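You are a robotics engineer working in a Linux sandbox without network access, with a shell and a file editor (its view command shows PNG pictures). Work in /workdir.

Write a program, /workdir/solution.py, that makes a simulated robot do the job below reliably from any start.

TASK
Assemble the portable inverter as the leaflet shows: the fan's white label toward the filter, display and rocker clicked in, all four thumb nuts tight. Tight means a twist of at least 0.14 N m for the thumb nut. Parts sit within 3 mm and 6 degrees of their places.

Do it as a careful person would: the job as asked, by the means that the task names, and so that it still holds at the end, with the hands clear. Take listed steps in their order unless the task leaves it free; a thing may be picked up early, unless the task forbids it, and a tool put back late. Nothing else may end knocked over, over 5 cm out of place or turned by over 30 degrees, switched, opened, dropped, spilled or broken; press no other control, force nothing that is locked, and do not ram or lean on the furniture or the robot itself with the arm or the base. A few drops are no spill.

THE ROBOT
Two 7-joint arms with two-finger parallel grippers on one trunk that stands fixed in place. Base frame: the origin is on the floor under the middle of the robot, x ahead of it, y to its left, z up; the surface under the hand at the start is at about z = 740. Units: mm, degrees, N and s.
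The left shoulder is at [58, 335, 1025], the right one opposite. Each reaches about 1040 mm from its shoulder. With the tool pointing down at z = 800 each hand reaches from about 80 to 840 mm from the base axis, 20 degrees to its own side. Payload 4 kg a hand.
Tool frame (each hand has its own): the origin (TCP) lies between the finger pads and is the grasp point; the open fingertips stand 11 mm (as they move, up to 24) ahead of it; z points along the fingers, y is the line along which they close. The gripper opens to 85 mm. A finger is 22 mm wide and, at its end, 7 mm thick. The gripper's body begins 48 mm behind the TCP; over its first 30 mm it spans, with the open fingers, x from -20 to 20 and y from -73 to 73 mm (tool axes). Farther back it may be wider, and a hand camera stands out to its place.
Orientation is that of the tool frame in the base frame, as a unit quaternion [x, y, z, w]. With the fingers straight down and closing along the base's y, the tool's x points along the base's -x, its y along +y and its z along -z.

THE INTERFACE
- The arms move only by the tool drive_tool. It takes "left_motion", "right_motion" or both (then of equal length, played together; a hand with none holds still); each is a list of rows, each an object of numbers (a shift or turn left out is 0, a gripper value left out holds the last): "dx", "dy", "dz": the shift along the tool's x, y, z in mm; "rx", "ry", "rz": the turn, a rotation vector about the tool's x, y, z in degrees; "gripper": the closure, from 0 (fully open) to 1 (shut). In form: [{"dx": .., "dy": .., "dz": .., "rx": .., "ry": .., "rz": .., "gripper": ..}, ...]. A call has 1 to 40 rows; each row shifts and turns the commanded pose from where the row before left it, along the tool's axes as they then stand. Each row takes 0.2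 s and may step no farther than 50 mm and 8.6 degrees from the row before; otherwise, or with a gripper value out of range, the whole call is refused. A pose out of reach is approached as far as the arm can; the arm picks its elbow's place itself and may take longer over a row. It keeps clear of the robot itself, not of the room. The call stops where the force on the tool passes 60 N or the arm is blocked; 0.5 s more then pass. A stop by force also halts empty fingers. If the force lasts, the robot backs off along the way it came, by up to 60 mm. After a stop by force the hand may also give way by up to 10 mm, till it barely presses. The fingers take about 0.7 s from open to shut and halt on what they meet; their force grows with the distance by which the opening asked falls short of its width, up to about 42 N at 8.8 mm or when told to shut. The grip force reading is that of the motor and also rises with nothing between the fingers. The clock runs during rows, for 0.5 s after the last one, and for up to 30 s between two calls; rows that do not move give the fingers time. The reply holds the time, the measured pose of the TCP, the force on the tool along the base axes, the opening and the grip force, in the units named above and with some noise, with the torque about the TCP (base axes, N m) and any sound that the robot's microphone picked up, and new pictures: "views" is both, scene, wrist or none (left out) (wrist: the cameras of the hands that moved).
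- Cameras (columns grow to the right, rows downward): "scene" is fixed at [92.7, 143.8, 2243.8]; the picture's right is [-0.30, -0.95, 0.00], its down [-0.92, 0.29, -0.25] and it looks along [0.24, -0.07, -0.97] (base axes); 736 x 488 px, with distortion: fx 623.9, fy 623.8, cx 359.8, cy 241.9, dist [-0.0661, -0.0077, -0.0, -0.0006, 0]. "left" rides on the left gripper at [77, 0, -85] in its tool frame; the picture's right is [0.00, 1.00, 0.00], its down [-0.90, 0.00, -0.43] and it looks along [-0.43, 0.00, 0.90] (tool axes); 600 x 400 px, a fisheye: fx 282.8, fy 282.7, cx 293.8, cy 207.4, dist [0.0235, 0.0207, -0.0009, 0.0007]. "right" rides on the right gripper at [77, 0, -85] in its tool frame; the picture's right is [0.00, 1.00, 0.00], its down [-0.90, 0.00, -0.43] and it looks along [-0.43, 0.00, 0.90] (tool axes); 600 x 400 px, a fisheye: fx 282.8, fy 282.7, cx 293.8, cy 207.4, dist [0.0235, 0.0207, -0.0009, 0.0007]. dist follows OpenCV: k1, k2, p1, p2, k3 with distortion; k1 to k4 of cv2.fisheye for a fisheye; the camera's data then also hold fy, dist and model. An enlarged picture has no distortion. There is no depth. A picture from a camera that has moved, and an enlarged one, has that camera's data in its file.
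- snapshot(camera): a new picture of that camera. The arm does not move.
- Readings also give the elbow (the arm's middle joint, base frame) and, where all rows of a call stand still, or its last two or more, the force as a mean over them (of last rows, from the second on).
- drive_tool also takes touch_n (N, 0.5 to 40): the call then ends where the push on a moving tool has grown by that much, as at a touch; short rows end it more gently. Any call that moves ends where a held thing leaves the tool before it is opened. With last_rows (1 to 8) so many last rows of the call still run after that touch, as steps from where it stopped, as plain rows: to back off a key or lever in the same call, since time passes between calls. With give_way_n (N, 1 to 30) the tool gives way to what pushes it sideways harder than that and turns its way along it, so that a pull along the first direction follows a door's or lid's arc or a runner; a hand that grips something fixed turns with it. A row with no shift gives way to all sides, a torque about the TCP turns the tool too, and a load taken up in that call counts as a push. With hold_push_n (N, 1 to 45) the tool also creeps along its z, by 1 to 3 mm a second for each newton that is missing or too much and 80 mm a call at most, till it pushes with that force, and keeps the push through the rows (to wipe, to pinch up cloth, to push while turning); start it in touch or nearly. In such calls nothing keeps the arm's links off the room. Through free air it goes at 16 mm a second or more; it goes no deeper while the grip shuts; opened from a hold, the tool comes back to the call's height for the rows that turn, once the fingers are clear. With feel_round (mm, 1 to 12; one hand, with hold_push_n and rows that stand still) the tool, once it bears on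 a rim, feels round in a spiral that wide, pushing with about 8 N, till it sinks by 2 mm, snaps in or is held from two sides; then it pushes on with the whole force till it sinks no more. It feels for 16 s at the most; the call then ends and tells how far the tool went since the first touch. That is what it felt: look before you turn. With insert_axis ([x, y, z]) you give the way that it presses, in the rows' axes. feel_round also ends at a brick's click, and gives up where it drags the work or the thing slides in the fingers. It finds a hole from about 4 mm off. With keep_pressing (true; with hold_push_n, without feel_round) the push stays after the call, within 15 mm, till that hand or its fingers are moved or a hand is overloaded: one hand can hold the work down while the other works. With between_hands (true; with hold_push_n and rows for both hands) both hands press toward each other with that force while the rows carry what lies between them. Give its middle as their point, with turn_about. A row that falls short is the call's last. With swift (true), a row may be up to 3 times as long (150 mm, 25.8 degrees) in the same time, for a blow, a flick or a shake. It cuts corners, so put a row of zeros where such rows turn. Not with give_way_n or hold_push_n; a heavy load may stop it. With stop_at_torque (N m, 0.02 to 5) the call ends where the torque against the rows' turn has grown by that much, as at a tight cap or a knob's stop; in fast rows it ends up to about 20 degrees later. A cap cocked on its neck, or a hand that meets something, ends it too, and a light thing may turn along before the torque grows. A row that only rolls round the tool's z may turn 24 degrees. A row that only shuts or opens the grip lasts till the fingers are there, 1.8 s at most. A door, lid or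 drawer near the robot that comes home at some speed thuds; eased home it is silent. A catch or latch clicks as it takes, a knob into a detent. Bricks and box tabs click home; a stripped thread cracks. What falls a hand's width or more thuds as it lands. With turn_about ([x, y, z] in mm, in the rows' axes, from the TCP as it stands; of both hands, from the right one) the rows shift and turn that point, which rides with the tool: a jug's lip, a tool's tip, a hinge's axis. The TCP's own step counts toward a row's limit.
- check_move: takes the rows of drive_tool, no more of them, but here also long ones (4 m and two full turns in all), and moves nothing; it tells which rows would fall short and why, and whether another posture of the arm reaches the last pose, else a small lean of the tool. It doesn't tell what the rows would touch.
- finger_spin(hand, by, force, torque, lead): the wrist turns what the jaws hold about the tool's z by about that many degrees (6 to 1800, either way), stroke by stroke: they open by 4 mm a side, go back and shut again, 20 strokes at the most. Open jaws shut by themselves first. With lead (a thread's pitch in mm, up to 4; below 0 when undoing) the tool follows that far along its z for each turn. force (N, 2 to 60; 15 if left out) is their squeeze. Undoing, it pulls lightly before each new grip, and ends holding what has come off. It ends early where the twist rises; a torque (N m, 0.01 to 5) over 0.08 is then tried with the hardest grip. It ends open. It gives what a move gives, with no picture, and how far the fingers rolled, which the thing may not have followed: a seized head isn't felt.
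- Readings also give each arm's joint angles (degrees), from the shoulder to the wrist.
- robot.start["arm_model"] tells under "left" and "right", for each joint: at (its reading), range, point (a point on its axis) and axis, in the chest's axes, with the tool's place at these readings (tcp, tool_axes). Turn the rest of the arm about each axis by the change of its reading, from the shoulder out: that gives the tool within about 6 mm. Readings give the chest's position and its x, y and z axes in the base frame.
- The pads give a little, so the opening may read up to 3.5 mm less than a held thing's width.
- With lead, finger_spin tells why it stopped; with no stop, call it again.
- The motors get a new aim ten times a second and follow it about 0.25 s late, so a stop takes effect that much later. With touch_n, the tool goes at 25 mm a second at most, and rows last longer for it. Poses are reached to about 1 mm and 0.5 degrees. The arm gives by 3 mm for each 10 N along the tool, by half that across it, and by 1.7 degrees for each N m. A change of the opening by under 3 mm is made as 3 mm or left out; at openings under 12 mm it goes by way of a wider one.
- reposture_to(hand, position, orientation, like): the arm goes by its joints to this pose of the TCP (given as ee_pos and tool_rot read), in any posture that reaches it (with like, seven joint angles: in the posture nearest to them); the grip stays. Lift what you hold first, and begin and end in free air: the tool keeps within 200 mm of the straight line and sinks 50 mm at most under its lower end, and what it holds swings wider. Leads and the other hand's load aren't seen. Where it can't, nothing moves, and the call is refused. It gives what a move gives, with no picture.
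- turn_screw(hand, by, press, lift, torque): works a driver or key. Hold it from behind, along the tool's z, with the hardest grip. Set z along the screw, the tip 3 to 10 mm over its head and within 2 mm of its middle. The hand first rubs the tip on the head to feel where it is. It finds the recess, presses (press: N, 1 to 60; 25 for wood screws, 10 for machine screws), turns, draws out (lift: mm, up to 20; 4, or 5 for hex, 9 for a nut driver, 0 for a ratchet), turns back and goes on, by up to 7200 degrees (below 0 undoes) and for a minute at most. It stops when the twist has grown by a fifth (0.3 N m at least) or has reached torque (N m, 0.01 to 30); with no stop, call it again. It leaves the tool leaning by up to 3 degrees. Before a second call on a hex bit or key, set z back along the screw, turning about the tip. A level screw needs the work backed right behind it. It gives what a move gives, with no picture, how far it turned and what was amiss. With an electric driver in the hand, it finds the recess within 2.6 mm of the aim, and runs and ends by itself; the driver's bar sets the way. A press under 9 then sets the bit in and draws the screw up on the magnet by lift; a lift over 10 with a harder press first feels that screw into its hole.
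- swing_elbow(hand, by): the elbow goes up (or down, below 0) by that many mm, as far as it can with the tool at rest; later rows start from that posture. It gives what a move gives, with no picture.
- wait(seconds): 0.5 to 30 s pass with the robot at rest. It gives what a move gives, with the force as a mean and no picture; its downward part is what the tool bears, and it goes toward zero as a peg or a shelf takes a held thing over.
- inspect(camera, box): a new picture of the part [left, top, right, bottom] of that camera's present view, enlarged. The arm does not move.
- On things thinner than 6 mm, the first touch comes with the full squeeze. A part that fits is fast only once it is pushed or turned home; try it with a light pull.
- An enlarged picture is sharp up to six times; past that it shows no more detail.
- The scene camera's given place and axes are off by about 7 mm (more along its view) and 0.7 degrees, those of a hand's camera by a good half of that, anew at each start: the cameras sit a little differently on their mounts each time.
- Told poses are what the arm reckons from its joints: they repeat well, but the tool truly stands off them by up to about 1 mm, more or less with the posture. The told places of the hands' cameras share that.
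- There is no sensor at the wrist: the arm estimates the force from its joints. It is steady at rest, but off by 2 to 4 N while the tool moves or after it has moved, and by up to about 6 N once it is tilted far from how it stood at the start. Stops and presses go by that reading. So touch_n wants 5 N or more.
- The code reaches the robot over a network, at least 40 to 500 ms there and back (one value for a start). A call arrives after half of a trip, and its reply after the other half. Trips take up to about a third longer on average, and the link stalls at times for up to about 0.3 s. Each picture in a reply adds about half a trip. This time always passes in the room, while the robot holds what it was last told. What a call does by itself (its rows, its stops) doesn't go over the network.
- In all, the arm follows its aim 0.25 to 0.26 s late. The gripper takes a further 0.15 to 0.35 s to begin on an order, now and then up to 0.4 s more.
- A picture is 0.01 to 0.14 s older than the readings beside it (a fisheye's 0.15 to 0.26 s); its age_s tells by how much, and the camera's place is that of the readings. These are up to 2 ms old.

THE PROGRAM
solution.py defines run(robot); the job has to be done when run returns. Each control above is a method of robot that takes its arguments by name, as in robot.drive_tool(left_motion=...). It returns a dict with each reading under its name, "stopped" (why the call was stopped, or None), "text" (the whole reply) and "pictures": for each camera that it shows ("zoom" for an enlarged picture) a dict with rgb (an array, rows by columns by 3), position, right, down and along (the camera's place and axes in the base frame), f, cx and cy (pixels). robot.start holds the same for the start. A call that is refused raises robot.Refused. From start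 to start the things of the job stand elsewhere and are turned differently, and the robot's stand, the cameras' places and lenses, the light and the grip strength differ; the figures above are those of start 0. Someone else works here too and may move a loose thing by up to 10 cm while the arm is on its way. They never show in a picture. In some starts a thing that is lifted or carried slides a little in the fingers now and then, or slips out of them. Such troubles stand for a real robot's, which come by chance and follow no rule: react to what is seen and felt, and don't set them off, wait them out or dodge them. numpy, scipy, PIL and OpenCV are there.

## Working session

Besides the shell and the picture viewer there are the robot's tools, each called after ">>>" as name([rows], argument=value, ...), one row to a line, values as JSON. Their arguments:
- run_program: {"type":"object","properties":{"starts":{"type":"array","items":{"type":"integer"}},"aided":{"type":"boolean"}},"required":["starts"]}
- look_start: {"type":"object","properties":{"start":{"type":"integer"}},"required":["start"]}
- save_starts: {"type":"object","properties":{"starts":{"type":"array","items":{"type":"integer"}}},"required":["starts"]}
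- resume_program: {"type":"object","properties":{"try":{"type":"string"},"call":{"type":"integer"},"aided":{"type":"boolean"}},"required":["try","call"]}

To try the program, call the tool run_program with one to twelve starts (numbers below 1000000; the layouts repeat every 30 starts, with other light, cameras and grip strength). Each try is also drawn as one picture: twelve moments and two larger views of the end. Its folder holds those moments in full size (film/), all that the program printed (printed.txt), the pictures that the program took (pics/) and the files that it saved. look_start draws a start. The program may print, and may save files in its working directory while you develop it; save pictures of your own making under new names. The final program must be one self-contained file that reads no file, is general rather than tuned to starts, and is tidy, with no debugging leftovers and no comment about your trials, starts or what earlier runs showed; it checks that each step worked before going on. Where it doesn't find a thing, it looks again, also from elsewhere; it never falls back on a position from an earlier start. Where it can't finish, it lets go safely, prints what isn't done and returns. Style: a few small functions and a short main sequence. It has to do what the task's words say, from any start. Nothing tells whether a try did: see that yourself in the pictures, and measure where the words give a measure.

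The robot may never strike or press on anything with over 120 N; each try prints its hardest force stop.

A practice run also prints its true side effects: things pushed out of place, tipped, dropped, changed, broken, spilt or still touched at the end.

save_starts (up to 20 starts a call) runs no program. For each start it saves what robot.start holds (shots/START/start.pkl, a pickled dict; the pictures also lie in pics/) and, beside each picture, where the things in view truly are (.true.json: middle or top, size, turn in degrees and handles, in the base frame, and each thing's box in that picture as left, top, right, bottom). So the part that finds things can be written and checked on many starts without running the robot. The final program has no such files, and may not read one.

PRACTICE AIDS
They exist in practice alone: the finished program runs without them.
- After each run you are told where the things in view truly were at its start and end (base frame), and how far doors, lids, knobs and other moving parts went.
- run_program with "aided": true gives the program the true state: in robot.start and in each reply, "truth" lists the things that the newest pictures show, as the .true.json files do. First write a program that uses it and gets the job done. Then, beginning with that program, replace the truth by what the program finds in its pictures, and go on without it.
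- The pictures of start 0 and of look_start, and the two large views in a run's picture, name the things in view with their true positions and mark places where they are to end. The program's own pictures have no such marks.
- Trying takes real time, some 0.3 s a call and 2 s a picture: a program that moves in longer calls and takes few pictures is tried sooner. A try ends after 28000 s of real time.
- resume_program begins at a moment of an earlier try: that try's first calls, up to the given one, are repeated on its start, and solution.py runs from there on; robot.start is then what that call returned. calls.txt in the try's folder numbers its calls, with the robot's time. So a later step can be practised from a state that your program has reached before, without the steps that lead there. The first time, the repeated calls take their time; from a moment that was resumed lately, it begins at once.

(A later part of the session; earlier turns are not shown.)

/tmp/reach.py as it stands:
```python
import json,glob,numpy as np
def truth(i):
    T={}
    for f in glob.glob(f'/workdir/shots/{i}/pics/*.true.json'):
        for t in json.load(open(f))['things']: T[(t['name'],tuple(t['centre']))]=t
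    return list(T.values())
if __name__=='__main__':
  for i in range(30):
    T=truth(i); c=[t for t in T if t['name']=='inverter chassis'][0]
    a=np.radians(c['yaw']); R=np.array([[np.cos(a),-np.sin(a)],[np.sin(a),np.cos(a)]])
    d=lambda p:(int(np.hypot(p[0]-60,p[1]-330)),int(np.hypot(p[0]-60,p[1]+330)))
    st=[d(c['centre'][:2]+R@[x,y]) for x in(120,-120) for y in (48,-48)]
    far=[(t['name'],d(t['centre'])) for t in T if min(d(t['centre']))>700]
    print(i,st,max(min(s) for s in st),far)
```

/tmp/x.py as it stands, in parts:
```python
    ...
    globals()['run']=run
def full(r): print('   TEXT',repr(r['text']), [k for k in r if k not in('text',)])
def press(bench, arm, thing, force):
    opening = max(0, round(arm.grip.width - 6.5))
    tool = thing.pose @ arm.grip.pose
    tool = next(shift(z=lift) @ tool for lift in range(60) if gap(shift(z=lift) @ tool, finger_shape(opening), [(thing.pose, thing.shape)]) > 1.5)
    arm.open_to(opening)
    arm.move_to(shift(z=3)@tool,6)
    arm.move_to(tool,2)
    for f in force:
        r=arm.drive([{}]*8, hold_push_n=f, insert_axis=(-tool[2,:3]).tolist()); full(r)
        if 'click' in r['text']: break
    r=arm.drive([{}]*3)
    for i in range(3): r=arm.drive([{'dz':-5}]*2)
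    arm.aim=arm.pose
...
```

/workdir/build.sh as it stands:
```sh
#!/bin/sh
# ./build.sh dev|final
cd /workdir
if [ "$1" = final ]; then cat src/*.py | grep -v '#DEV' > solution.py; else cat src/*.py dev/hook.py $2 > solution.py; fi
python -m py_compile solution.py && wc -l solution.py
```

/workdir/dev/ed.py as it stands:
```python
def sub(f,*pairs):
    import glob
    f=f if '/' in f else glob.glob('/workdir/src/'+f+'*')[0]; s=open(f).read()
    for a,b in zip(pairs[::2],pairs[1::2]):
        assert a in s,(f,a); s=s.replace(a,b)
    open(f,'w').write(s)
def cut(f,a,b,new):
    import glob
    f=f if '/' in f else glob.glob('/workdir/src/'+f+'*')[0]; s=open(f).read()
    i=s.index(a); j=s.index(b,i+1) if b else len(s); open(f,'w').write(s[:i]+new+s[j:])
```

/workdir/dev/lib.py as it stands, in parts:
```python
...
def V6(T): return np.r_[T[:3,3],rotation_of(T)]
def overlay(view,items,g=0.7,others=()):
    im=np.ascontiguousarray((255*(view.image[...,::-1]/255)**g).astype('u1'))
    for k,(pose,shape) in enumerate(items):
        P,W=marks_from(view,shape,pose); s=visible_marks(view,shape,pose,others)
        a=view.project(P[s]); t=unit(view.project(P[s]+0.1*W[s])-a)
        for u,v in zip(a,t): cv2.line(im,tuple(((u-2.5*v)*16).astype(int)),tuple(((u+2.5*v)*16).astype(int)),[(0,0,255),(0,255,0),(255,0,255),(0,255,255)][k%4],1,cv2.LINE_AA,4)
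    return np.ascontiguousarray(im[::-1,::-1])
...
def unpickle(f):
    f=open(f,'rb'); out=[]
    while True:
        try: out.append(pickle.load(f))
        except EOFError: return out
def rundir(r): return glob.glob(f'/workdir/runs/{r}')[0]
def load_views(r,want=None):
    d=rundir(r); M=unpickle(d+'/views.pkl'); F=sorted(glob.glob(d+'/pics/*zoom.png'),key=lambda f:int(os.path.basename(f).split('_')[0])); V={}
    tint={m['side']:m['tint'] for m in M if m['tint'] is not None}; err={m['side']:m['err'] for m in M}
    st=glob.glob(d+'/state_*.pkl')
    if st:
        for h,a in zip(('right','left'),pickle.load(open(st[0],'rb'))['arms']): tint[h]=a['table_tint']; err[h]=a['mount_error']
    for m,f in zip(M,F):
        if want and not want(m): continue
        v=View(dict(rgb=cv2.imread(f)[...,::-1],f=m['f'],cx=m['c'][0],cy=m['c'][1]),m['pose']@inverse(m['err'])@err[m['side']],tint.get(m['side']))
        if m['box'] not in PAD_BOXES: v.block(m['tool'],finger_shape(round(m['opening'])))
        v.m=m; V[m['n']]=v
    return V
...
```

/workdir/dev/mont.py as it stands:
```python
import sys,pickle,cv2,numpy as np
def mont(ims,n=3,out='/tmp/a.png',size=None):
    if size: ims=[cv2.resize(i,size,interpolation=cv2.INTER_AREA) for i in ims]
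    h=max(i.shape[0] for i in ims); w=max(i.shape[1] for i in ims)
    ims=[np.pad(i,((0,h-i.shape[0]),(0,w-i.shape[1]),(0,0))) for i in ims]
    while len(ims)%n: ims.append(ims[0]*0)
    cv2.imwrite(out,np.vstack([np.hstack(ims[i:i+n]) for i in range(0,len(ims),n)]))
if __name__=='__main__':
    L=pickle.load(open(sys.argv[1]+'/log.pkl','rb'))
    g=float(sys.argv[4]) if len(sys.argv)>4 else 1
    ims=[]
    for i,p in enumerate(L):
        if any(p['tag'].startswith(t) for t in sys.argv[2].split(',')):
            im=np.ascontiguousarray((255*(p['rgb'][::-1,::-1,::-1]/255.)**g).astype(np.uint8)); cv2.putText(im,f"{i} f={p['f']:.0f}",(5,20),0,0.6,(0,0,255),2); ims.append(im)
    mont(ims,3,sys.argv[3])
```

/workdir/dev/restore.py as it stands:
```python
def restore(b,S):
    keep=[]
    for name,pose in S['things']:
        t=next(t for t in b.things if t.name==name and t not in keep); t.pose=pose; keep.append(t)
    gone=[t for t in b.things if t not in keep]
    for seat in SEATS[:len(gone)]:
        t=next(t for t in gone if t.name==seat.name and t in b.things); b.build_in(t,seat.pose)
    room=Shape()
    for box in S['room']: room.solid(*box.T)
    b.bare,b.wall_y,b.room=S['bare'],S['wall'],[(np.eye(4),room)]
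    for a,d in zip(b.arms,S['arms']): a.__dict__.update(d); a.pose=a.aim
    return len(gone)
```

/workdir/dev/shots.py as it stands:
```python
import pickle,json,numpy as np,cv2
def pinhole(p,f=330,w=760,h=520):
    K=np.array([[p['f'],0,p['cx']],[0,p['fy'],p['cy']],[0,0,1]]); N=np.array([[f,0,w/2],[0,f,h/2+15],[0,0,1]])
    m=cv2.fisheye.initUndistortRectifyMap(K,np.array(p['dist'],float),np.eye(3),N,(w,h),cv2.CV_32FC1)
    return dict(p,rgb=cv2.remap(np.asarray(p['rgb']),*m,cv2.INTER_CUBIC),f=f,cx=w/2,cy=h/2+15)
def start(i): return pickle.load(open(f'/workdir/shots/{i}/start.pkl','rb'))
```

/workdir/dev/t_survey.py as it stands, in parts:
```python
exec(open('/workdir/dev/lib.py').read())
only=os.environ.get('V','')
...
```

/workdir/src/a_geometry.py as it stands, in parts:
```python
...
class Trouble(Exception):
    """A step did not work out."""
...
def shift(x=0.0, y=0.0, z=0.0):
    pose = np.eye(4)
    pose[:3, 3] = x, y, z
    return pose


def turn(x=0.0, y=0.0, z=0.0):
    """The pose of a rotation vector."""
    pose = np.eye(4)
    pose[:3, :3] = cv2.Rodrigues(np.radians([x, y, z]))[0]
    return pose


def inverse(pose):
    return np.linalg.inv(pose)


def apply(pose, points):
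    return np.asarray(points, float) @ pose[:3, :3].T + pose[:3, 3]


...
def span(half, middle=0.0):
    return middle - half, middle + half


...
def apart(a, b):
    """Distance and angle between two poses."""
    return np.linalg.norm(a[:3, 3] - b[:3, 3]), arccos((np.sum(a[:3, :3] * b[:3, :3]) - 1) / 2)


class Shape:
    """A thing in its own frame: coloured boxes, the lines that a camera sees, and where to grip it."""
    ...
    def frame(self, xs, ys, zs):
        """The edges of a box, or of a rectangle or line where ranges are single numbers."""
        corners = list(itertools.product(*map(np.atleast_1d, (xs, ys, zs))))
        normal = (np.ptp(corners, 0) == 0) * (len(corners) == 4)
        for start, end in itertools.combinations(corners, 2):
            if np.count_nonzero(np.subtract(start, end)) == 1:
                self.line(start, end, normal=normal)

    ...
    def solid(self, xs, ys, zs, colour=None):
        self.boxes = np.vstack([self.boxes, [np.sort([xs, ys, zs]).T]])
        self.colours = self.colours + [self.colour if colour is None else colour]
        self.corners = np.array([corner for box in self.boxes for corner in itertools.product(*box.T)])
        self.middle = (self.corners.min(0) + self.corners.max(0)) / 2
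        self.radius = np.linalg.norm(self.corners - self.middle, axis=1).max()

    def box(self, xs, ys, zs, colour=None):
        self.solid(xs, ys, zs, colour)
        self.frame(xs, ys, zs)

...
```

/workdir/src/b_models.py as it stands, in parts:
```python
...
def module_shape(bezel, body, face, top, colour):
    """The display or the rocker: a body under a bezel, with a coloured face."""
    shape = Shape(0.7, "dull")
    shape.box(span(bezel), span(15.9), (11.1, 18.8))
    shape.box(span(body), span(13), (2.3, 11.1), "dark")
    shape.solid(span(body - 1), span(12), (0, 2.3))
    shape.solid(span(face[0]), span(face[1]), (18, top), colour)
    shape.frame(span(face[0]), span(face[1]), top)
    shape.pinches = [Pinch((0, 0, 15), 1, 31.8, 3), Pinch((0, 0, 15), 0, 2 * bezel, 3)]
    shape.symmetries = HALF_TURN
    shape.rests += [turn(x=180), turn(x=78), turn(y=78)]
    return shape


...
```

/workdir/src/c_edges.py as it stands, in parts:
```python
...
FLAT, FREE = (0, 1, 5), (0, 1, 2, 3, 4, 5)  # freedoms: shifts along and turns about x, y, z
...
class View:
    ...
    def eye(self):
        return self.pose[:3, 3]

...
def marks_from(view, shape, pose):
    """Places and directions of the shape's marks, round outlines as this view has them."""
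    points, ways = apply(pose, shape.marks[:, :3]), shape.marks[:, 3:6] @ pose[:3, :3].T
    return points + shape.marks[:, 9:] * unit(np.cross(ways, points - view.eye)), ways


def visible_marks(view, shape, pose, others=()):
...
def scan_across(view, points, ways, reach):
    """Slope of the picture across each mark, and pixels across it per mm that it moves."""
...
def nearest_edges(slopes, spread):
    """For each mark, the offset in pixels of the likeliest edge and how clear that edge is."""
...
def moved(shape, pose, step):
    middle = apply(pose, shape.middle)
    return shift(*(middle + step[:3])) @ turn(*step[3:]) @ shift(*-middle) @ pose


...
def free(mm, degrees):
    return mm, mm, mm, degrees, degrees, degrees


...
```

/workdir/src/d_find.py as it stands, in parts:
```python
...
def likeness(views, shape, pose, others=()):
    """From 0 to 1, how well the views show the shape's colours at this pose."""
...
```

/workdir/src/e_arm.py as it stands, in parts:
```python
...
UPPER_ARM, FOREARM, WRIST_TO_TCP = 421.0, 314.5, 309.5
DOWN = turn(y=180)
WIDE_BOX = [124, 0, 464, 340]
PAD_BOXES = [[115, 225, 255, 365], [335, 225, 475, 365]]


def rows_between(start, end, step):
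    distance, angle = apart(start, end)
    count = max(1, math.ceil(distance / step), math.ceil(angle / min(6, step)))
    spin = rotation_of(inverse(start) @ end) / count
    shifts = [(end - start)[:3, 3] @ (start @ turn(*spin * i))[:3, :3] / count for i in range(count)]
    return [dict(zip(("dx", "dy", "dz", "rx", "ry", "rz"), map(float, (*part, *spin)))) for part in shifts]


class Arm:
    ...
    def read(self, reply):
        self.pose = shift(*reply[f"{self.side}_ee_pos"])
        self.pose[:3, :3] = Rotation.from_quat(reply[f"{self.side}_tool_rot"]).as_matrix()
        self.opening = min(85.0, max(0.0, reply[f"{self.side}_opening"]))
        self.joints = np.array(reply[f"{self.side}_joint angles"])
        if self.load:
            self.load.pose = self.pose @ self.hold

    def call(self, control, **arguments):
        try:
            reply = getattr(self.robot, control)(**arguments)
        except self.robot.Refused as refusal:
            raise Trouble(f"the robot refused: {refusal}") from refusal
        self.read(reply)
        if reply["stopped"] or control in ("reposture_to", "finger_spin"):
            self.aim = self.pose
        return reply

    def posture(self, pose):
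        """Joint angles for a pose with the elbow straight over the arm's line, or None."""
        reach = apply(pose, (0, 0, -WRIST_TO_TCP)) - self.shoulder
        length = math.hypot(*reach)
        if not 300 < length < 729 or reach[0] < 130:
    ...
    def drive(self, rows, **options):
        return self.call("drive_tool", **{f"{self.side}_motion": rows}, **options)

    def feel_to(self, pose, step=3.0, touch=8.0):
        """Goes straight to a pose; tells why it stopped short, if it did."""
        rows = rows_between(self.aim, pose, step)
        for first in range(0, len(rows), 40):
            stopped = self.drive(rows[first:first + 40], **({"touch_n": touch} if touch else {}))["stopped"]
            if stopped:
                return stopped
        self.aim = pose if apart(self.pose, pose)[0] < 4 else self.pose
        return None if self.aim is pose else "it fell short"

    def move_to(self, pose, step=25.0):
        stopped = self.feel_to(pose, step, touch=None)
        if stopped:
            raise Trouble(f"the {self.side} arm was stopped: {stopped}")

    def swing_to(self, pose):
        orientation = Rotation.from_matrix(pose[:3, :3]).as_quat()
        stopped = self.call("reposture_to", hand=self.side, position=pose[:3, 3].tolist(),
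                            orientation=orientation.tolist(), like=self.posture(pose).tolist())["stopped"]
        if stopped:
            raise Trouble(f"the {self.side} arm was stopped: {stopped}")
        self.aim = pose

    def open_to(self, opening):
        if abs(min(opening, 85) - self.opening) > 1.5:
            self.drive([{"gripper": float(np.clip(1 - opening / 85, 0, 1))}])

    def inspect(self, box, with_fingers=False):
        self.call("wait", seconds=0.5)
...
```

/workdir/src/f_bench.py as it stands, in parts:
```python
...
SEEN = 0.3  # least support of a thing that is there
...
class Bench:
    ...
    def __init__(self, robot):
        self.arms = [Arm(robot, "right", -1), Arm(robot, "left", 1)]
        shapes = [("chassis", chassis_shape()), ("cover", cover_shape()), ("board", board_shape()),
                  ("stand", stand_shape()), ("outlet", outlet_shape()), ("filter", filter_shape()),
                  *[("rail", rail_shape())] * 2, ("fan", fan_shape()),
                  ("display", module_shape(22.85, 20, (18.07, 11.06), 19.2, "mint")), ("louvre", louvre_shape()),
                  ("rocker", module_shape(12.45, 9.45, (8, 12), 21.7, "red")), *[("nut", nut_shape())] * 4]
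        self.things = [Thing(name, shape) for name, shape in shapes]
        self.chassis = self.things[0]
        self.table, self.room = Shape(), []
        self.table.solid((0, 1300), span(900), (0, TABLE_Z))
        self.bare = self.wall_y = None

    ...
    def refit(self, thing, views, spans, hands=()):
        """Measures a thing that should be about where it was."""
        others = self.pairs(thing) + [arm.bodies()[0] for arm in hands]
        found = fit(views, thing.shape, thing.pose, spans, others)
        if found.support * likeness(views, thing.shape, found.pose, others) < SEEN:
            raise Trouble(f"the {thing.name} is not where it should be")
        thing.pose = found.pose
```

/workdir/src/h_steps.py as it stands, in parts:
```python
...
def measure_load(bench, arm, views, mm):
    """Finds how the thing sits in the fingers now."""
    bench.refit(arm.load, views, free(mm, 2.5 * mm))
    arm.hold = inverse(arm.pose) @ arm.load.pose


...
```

View /tmp/a.png

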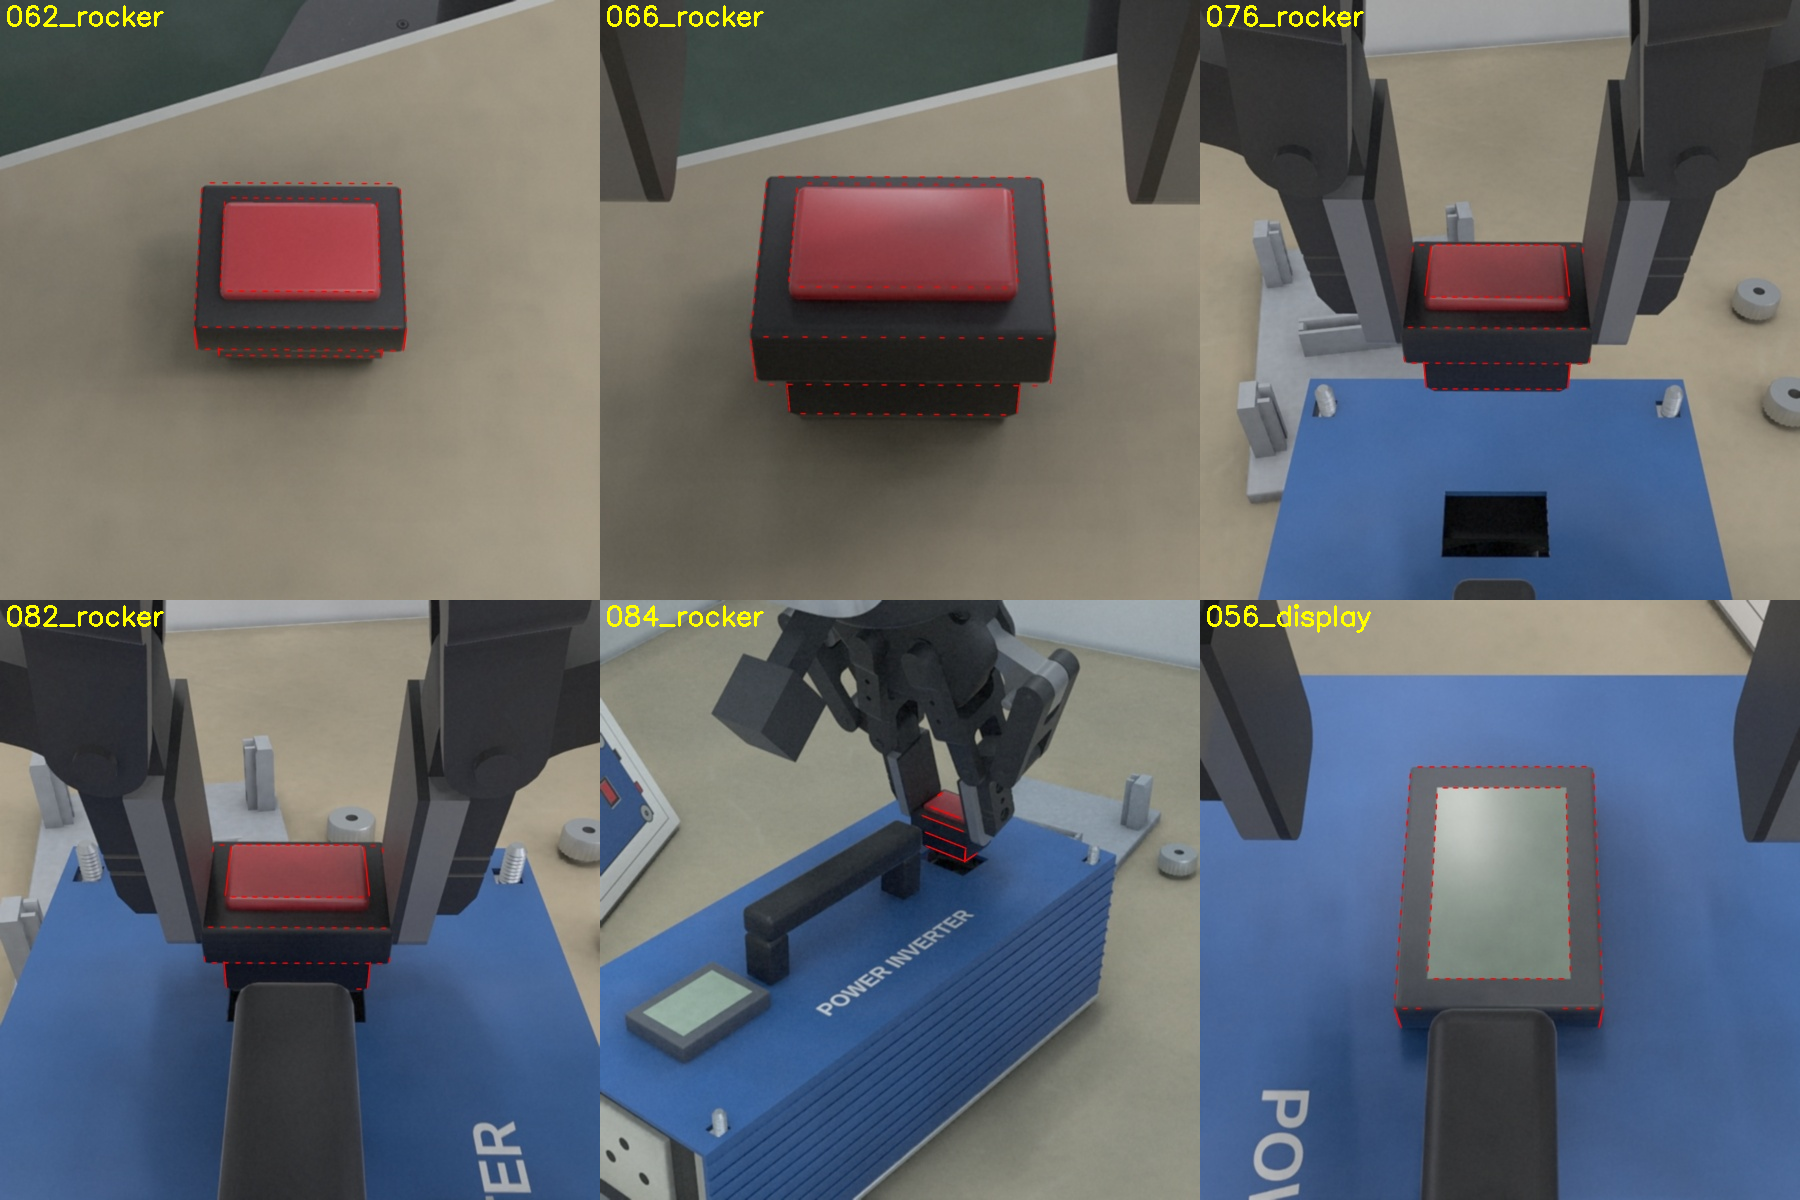

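```bash
cd /workdir && cat dev/dims_*rock* 2>/dev/null; ls dev; cat > dev/meas.py <<'E'
# generic re-measuring: make(params)->shape; groups=[(views,pose,freedoms,others)]
def measure(make,p0,groups,spreads=(5,3,2,2,1.5,1.5),prior=0.3):
    p=np.array(p0,float); poses=[g[1] for g in groups]
    for sp in spreads:
        sh=make(*p); A=[];b=[];W=[]; n=len(p)+sum(len(g[2]) for g in groups); o=len(p)
        ds=[make(*(p+0.01*e)) for e in np.eye(len(p))]
        for (views,_,fr,oth),pose in zip(groups,poses):
            for v in views:
                P,Wy=marks_from(v,sh,pose); s=visible_marks(v,sh,pose,oth)
                sl,g=scan_across(v,P[s],Wy[s],int(2*sp)+2); off,cl=nearest_edges(sl,sp)
                J=np.zeros((s.sum(),n))
                for i,d in enumerate(ds):
                    if len(d.marks)==len(sh.marks): J[:,i]=((marks_from(v,d,pose)[0][s]-P[s])*g).sum(1)/0.01
                J[:,o:o+len(fr)]=np.hstack([g,np.radians(np.cross(P[s]-apply(pose,sh.middle),g))])[:,fr]
                A.append(J);b.append(off);W.append(cl)
            o+=len(fr)
        A=np.vstack(A);b=np.hstack(b);W=np.hstack(W);x=np.zeros(n)
        for _ in range(5):
            w=W**2/(1+((b-A@x)/(0.7*sp))**2)**2; H=(A.T*w)@A+prior*np.eye(n); x=np.linalg.solve(H,(A.T*w)@b)
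        p+=x[:len(p)]; o=len(p)
        for k,g in enumerate(groups): poses[k]=moved(sh,poses[k],x[o:o+len(g[2])]@np.eye(6)[list(g[2])]); o+=len(g[2])
    print('p',p,'\nsd',np.sqrt(np.diag(np.linalg.inv(H)))[:len(p)],'rms',np.sqrt(np.average((b-A@x)**2,weights=w)))
    return p,poses
def load_fits(r):
    F=unpickle(rundir(r)+'/fits.pkl')
    for f in F:
        oth=[]
        for p,bx in f['others']:
            s=Shape()
            for b in bx: s.solid(*b.T)
            oth.append((p,s))
        f['others']=oth; f['ns']=[v[0] for v in f['views']]; f['run']=r
    return F
def fit_views(f):
    V=load_views(f['run'],lambda m:m['n'] in f['ns']); out=[]
    for n,pose,op in f['views']:
        v=V[n]; v.pose=pose; v.open=np.unpackbits(op).reshape(v.open.shape).astype('f4'); out.append(v)
    return out
E
cat >> dev/lib.py <<'E'
exec(open('/workdir/dev/meas.py').read())
E
cat > /tmp/m.py <<'E'
exec(open('/workdir/dev/lib.py').read())
F=[f for f in load_fits('010*') if f['name']=='rocker']
def make(bx,by,z0,z1,dx,dy,dz,fx,fy,fz):
    s=Shape(0.7); s.box(span(bx),span(by),(z0,z1)); s.box(span(dx),span(dy),(dz,z0)); s.box(span(fx),span(fy),(z1,fz)); return s
G=[(fit_views(F[0])+fit_views(F[1]),F[1]['found'],FLAT,[])]+[(fit_views(f),f['found'],FREE,f['others']) for f in F[2:]]
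p,poses=measure(make,[12.2,15.9,11.1,18.8,9.45,13,2.3,7.8,12,21],G)
for q,g in zip(poses,G): print(V6(inverse(g[1])@q))
mont([overlay(v,[(q,make(*p))]) for q,g in zip(poses,G) for v in g[0]][:3],3,size=(600,600))
E
python /tmp/m.py
```

```text
ba.py
base.py
dims_chassis.txt
dims_parts.txt
e1.py
ed.py
hook.py
kin.py
lib.py
m_chassis.py
m_finger.py
m_parts.py
mont.py
mount3.pkl
ov.py
pick.py
reach.py
restore.py
resume.py
shots.py
t_survey.py
p [11.56 15.76 11.15 19.39  8.66 13.02  1.29  8.19 11.65 21.27] 
sd [0.05 0.06 0.17 0.15 0.24 0.08 0.31 0.03 0.04 0.14] rms 0.49345689269750453
[-0.02 -0.29  0.    0.    0.    0.12]
[-1.79 -1.53  0.2  -2.66  1.47 -5.38]
[ 0.48  0.45 -0.39  0.48 -1.04 -0.63]
```

View /tmp/a.png

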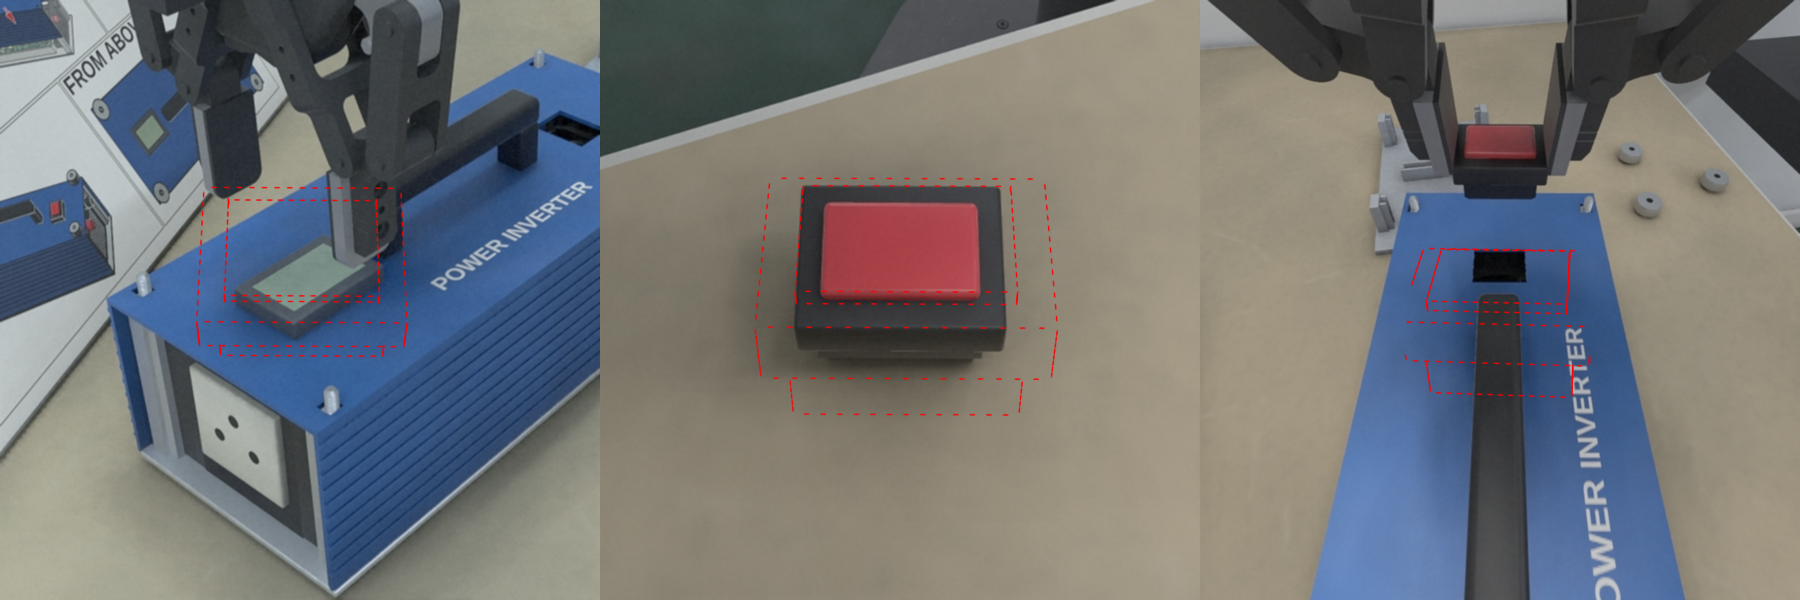

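```bash
cd /workdir && sed -i 's/for m,f in zip(M,F):/for m,f in zip(M,F[-len(M):]):/' dev/lib.py && python /tmp/m.py; grep -i -A3 rocker dev/dims_parts.txt | cut -c1-400; python - <<'E'
import json,glob
for t in json.load(open(glob.glob('/workdir/shots/10/pics/*scene*.true.json')[0]))[:20] if isinstance(json.load(open(glob.glob('/workdir/shots/10/pics/*scene*.true.json')[0])),list) else json.load(open(glob.glob('/workdir/shots/10/pics/*scene*.true.json')[0])).values():
    print(str(t)[:170])
E
```

```text
p [12.14 15.87 11.4  19.35  8.94 13.08  1.55  7.52 11.93 21.87] 
sd [0.03 0.02 0.08 0.07 0.09 0.03 0.12 0.02 0.02 0.07] rms 0.36472569702955654
[-0.27 -0.02  0.    0.    0.    0.02]
[-0.06  0.06 -0.07  0.11 -1.24  0.11]
[ 0.25 -0.03  0.29 -0.09 -2.6  -0.25]
== rocker
L=12.43 W=15.91 z0=11.33(~0.2) H=18.88 bl=9.47 bw=14.00 zb=2.26(~0.2) fl=8.01 fw=12.00 gl=8.06 gw=12.04 fz=21.68
pose [ 354.1  -519.36  740.  ] [-0.   -0.    0.28] support 0.69 
== nut
0.0
[{'name': 'inverter chassis', 'centre': [573.0, -15.0, 786.0], 'size': [262.0, 112.0, 92.0], 'yaw': -100.0, 'tilt': 0, 'foot_top_z': [740.0, 832.0], 'box': [293, 168, 428
```

View /tmp/a.png

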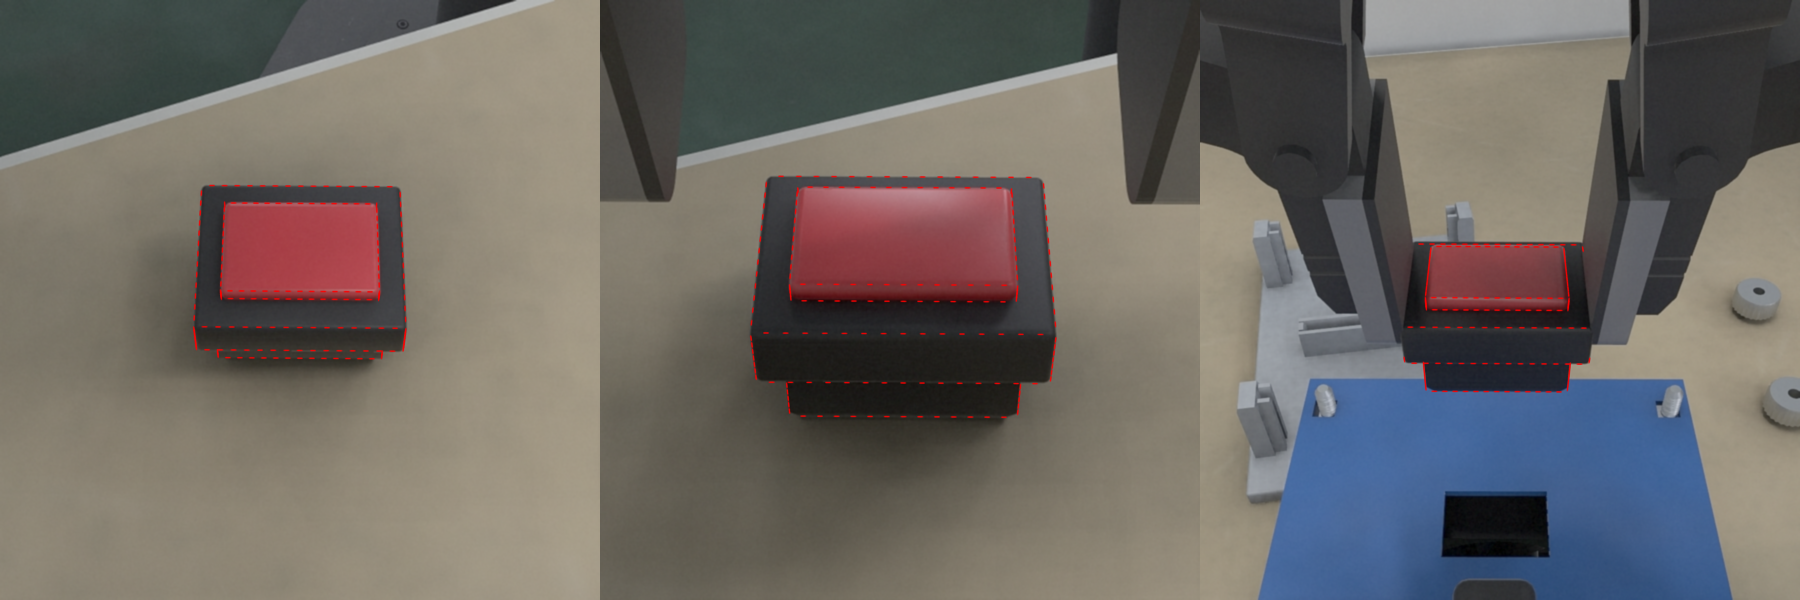

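```bash
cd /workdir && cat > /tmp/e.py <<'E'
import sys; sys.path.insert(0,'/workdir/dev')
from ed import *
sub('b','''    shape.box(span(bezel), span(15.9), (11.1, 18.8))
    shape.box(span(body), span(13), (2.3, 11.1), "dark")
    shape.solid(span(body - 1), span(12), (0, 2.3))
    shape.solid(span(face[0]), span(face[1]), (18, top), colour)
    shape.frame(span(face[0]), span(face[1]), top)
''','''    shape.box(span(bezel), span(15.9), (11.2, 18.95))
    shape.box(span(body), span(13), (2, 11.2), "dark")
    shape.solid(span(body - 1), span(12), (0, 2))
    shape.solid(span(face[0]), span(face[1]), (18, top), colour)
    shape.frame(span(face[0]), span(face[1]), (19.1, top) if top > 20 else top)
''')
sub('f','module_shape(12.45, 9.45, (8, 12), 21.7, "red")','module_shape(12.25, 9.3, (7.6, 11.95), 21.7, "red")')
cut('e','    def feel_to','    def swing_to','''    def feel_to(self, pose, step=3.0, touch=8.0):
        """Goes straight to a pose; tells why it stopped short, if it did."""
        rows = rows_between(self.aim, pose, step)
        for first in range(0, len(rows), 40):
            stopped = self.drive(rows[first:first + 40], **({"touch_n": touch} if touch else {}))["stopped"]
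            if stopped:
                return stopped
        self.aim = pose
        return None

    def move_to(self, pose, step=25.0):
        """Goes straight to a pose in free air, making up for what a push before took from the way."""
        for _ in range(3):
            stopped = self.feel_to(pose, step, touch=None)
            if stopped and LOST not in stopped:
                raise Trouble(f"the {self.side} arm was {stopped}")
            if apart(self.pose, pose)[0] < 3:
                return
            self.aim = self.pose
        raise Trouble(f"the {self.side} arm falls short")

    def push_down(self, force, **options):
        """Presses straight down with that force; returns the reply's text."""
        reply = self.drive([{}] * 8, hold_push_n=force, insert_axis=(-self.aim[2, :3]).tolist(), **options)
        self.aim = shift(z=-GIVE * force) @ self.pose if not reply["stopped"] else self.pose
        return reply["text"]

''')
sub('e','''            self.aim = self.pose
        return reply

    def posture''','''            self.aim = self.pose
        if self.load and (LOST in (reply["stopped"] or "") or self.opening < 0.5):
            thing, self.load.pose, self.load = self.load, None, None
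            raise Trouble(f"the {thing.name} slipped from the fingers")
        return reply

    def posture''','DOWN = turn(y=180)\n','DOWN = turn(y=180)\nGIVE = 0.3  # mm that an arm yields for each newton\nLOST = "left the tool"\n')
sub('h','''    bench.refit(arm.load, views, free(mm, 2.5 * mm))
    arm.hold = inverse(arm.pose) @ arm.load.pose
''','''    thing, before = arm.load, arm.load.pose
    bench.refit(thing, views, free(mm, 2.5 * mm))
    if thing.shape.radius < 32 and apart(before, thing.pose)[1] < 5:  # too slight a tilt to tell on a small thing
        thing.pose = before
        bench.refit(thing, views, free(mm, 0))
    arm.hold = inverse(arm.pose) @ thing.pose
''')
E
python /tmp/e.py
python - <<'E'
s=open('/tmp/x.py').read()
a=s.index("    for f in force:"); b=s.index("@main")
s=s[:a]+'''    for f in force:
        if 'snap' in arm.push_down(f): break
    arm.move_to(shift(z=18)@tool,6)
'''+s[b:]
s=s.replace("print('   TEXT',repr(r['text']), [k for k in r if k not in('text',)])","print('   TEXT',repr(r['text'][:r['text'].index('time_s')]), r['right_joint angles'], r['right_moment'], r['left_joint angles'], r['left_moment'])")
open('/tmp/x.py','w').write(s)
E
./build.sh dev /tmp/x.py
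```

```text
1670 solution.py
```

>>> resume_program(try="009_start100", call=380, aided=true)

```text
start 100: the program ran to its end; ended at 839 s after 82 calls; force stops 0; side effects: iv switch is still touched; picture: runs/011_start100/film.png
truly, at the start (base frame, mm): inverter chassis middle [573.0, -15.0, 786.0], turned -100.0 degrees; board rail middle [423.0, 15.0, 749.0], turned -96.0 degrees; board rail middle [357.0, -4.0, 749.0], turned 98.0 degrees; tested circuit board middle [429.0, 273.0, 764.0], turned -160.0 degrees; case fan middle [477.0, -216.0, 770.0], turned -73.0 degrees; air filter middle [588.0, -251.0, 777.0], turned -91.0 degrees; louvred end plate middle [495.0, -398.0, 750.0], turned 175.0 degrees; outlet end plate middle [589.0, -200.0, 785.0], turned -91.0 degrees; inverter cover middle [590.0, 308.0, 795.0], turned -92.0 degrees; thumb nut middle [414.0, -180.0, 746.0], turned 113.0 degrees; thumb nut middle [502.0, -276.0, 746.0], turned -81.0 degrees; thumb nut middle [341.0, -197.0, 746.0], turned 91.0 degrees; thumb nut middle [401.0, -247.0, 746.0], turned -83.0 degrees; display module middle [403.0, -459.0, 749.0], turned 130.0 degrees; power rocker middle [344.0, -310.0, 751.0], turned -21.0 degrees; plate stand middle [588.0, -251.0, 758.0], turned -91.0 degrees
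truly, at the end (base frame, mm): inverter chassis middle [573.0, -15.0, 786.0], turned -100.0 degrees; tested circuit board middle [575.0, -8.0, 778.0], turned 169.0 degrees; case fan middle [556.0, -110.0, 776.0], turned -96.0 degrees; air filter middle [553.0, -124.0, 790.0], turned -100.0 degrees; louvred end plate middle [550.0, -141.0, 784.0], turned -100.0 degrees; outlet end plate middle [594.0, 99.0, 784.0], turned -100.0 degrees; inverter cover middle [574.0, -15.0, 801.0], turned -100.0 degrees; thumb nut middle [414.0, -180.0, 746.0], turned 113.0 degrees; thumb nut middle [502.0, -276.0, 746.0], turned -81.0 degrees; thumb nut middle [341.0, -197.0, 746.0], turned 91.0 degrees; thumb nut middle [401.0, -247.0, 746.0], turned -83.0 degrees; display module middle [588.0, 64.0, 823.0], turned 80.0 degrees; power rocker middle [559.0, -94.0, 840.0], turned 79.0 degrees; plate stand middle [588.0, -251.0, 758.0], turned -91.0 degrees; inverter leaflet middle [822.0, 53.0, 873.0], turned -75.0 degrees
t(thing, views, free(mm, 2.5 * mm))
    ~~~~~~~~~~~^^^^^^^^^^^^^^^^^^^^^^^^^^^^^^^^^^
  File "solution.py", line 1182, in refit
    raise Trouble(f"the {thing.name} is not where it should be")
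<run_path>.Trouble: the rocker is not where it should be
```

```bash
cd /workdir; cat > dev/lg.sh <<'E'
#!/bin/sh
# lg.sh RUN 'start pattern' ['end pattern'] : compact log; ALL=1 keeps plain moves
f=$(ls -d /workdir/runs/$1 | head -1)/log.txt
awk "/$2/,/${3:-NEVERMATCH}/" $f | grep -v '^   ' | grep -v '^  File' | grep -v 'FIT side_view' | { [ -n "$ALL" ] && cat || grep -v '^  #.* drive_ . [0-9]*  p=.*op=[0-9.]*/[0-9.]*   $'; } | sed -e "s/, 'insert_axis': \[[^]]*\]//" -e 's/; the commanded pose.*//' -e "s/{'touch_n': \([0-9.]*\)}/T\1/" -e 's/np.float64//g' -e 's/\(\.[0-9][0-9]\)[0-9]*/\1/g' -e 's/  */ /g' | cut -c1-${W:-220}
E
chmod +x dev/lg.sh; ALL=1 dev/lg.sh '011*' 'HEIGHT display' 'STEP rocker';  dev/lg.sh '011*' 'STEP rocker'
```

```text
HEIGHT display 1.27
 #36 t=759.4 drive_ r 1 p=[588.2, 63.1, 846.9] F=[0.7, -1.3, -1.3] op=40.9/0.0 
 #37 t=760.9 drive_ r 3 p=[588.1, 63.1, 875.0] F=[0.6, -0.3, -0.4] op=40.9/0.0 
 #38 t=762.5 drive_ r 1 p=[588.2, 63.1, 875.2] F=[0.4, -0.4, -0.2] op=59.5/0.1 
 FIT refit display v[40, 42] s=0.84 c=0.78 n=[140, 145] d=[-0.31 0.06 0.16 -0.1 -0.5 -0.56]
ERROR display ((0.52), (1.61))
 #43 t=769.2 drive_ r 1 p=[588.2, 63.1, 875.2] F=[0.4, -0.4, -0.1] op=24.8/0.1 
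 #44 t=770.9 drive_ r 3 p=[588.5, 63.2, 862.7] F=[0.7, -1.2, -0.2] op=24.8/0.1 
 #45 t=772.3 drive_ r 2 p=[588.6, 63.3, 859.7] F=[1.0, -0.3, -0.3] op=24.8/0.1 
 #46 t=774.9 drive_ r 8 {'hold_push_n': 10} p=[589.0, 63.7, 856.8] F=[-1.5, -2.4, 10.0] op=24.8/0.3 
 #47 t=777.6 drive_ r 8 {'hold_push_n': 20} p=[589.3, 63.7, 856.4] F=[-4.7, -5.0, 20.4] op=25.7/3.1 
 #48 t=780.2 drive_ r 8 {'hold_push_n': 30} p=[589.2, 64.2, 856.4] F=[-8.4, -6.6, 30.5] op=23.9/8.6 
 #49 t=782.8 drive_ r 8 {'hold_push_n': 45} p=[589.2, 63.7, 855.4] F=[-13.0, -10.4, 45.9] op=23.9/9.4 heard: snap
 #50 t=784.4 drive_ r 6 p=[590.7, 62.5, 855.7] F=[-1.1, -1.8, 2.9] op=25.1/0.4 STOP stopped in row 2 (right hand): the held thing left the tool
 #51 t=786.1 drive_ r 4 p=[589.4, 64.0, 877.2] F=[-1.1, -0.4, -1.3] op=25.1/0.0 
 #52 t=788.0 drive_ r 1 p=[589.5, 63.8, 876.8] F=[-1.1, -0.3, -1.4] op=60.1/0.1 
 FIT refit display v[54, 56] s=0.85 c=0.77 n=[140, 123] d=[ 0.13 -0.38 -1.08 0.21 0. 0.31]
ERROR display ((0.31), (0.57))
== STEP rocker 56
== STEP rocker 56
TAKE rocker right w=31.8 tilt=15 cost=1.0
 #58 t=801.6 repost r p=[356.7, -316.5, 901.4] F=[1.3, -2.3, 0.6] op=60.1/0.1 [ -2 20 0 114 -5 60 -15] 
 FIT refit rocker v[60] s=0.86 c=0.80 n=[171] d=[ 0.25 -0.75 -0. 0. 0. -0.17]
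 FIT refit rocker v[64] s=0.71 c=0.81 n=[177] d=[ 0.14 -0.02 -0. 0. 0. 0.06]
 #66 t=813.6 drive_ r 7 T8.0 p=[348.8, -312.9, 777.3] F=[-0.6, -2.0, -0.7] op=41.2/0.1 
 #70 t=823.3 repost r p=[559.7, -88.8, 917.6] F=[-1.6, -2.3, -0.1] op=31.9/38.2 [31 47 -2 61 12 83 44] 
 FIT refit chassis v[72] s=0.80 c=0.94 n=[225] d=[-1.06 0.36 -0. 0. 0. -0.05]
 FIT refit rocker v[74, 76] s=0.73 c=0.73 n=[142, 89] d=[-0.86 0.16 0.12 0.08 2.51 0.03]
 FIT refit rocker v[74, 76] s=0.64 c=0.74 n=[142, 89] d=[-0.48 0.15 0.27 -0. 0. -0. ]
 #78 t=834.6 drive_ r 4 T8.0 p=[560.5, -88.6, 865.7] F=[1.0, -1.8, 1.2] op=31.9/37.4 
 FIT refit chassis v[80] s=0.65 c=0.98 n=[84] d=[ 0.05 -0.32 -0. 0. 0. -0. ]
 FIT refit rocker v[80, 82] s=0.68 c=0.43 n=[134, 70] d=[ 0.73 -0.62 -0.66 -0.35 0.5 -0.57]
Traceback (most recent call last):
<run_path>.Trouble: the rocker is not where it should be
== END call=82 t=838.4 real=172 cpu=8
```

```bash
cd /workdir && head -2 runs/011*/calls.txt; tail -2 runs/011*/calls.txt; ls runs/011*/; cat > /tmp/e.py <<'E'
import sys; sys.path.insert(0,'/workdir/dev')
from ed import *
sub('f','found.support * likeness(views, thing.shape, found.pose, others) < SEEN','found.support * likeness(views, thing.shape, found.pose, others) ** 0.5 < SEEN')
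E
python /tmp/e.py; ./build.sh dev /tmp/x.py
```

```text
1 1.2 s drive_tool
2 6.2 s reposture_to
461 838.4 s wait
462 838.9 s inspect
calls.txt
film
film.png
fits.pkl
log.txt
ov
pics
printed.txt
solution.py
state_2.pkl
state_56.pkl
views.pkl
1670 solution.py
```

>>> resume_program(try="009_start100", call=380, aided=true)

```text
start 100: the program ran to its end; ended at 1169 s after 167 calls; force stops 0; side effects: none; picture: runs/012_start100/film.png
truly, at the start (base frame, mm): inverter chassis middle [573.0, -15.0, 786.0], turned -100.0 degrees; board rail middle [423.0, 15.0, 749.0], turned -96.0 degrees; board rail middle [357.0, -4.0, 749.0], turned 98.0 degrees; tested circuit board middle [429.0, 273.0, 764.0], turned -160.0 degrees; case fan middle [477.0, -216.0, 770.0], turned -73.0 degrees; air filter middle [588.0, -251.0, 777.0], turned -91.0 degrees; louvred end plate middle [495.0, -398.0, 750.0], turned 175.0 degrees; outlet end plate middle [589.0, -200.0, 785.0], turned -91.0 degrees; inverter cover middle [590.0, 308.0, 795.0], turned -92.0 degrees; thumb nut middle [414.0, -180.0, 746.0], turned 113.0 degrees; thumb nut middle [502.0, -276.0, 746.0], turned -81.0 degrees; thumb nut middle [341.0, -197.0, 746.0], turned 91.0 degrees; thumb nut middle [401.0, -247.0, 746.0], turned -83.0 degrees; display module middle [403.0, -459.0, 749.0], turned 130.0 degrees; power rocker middle [344.0, -310.0, 751.0], turned -21.0 degrees; plate stand middle [588.0, -251.0, 758.0], turned -91.0 degrees
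truly, at the end (base frame, mm): inverter chassis middle [574.0, -15.0, 786.0], turned -100.0 degrees; tested circuit board middle [576.0, -8.0, 778.0], turned 170.0 degrees; case fan middle [557.0, -110.0, 776.0], turned -97.0 degrees; air filter middle [554.0, -124.0, 790.0], turned -100.0 degrees; louvred end plate middle [551.0, -141.0, 784.0], turned -100.0 degrees; outlet end plate middle [594.0, 99.0, 784.0], turned -100.0 degrees; inverter cover middle [574.0, -16.0, 801.0], turned -100.0 degrees; thumb nut middle [414.0, -180.0, 746.0], turned 113.0 degrees; thumb nut middle [601.0, -141.0, 830.0], turned 141.0 degrees; thumb nut middle [341.0, -197.0, 746.0], turned 91.0 degrees; thumb nut middle [401.0, -247.0, 746.0], turned -83.0 degrees; display module middle [588.0, 63.0, 823.0], turned 80.0 degrees; power rocker middle [560.0, -94.0, 829.0], turned 80.0 degrees; plate stand middle [588.0, -251.0, 758.0], turned -91.0 degrees; inverter leaflet middle [822.0, 53.0, 873.0], turned -75.0 degrees
```

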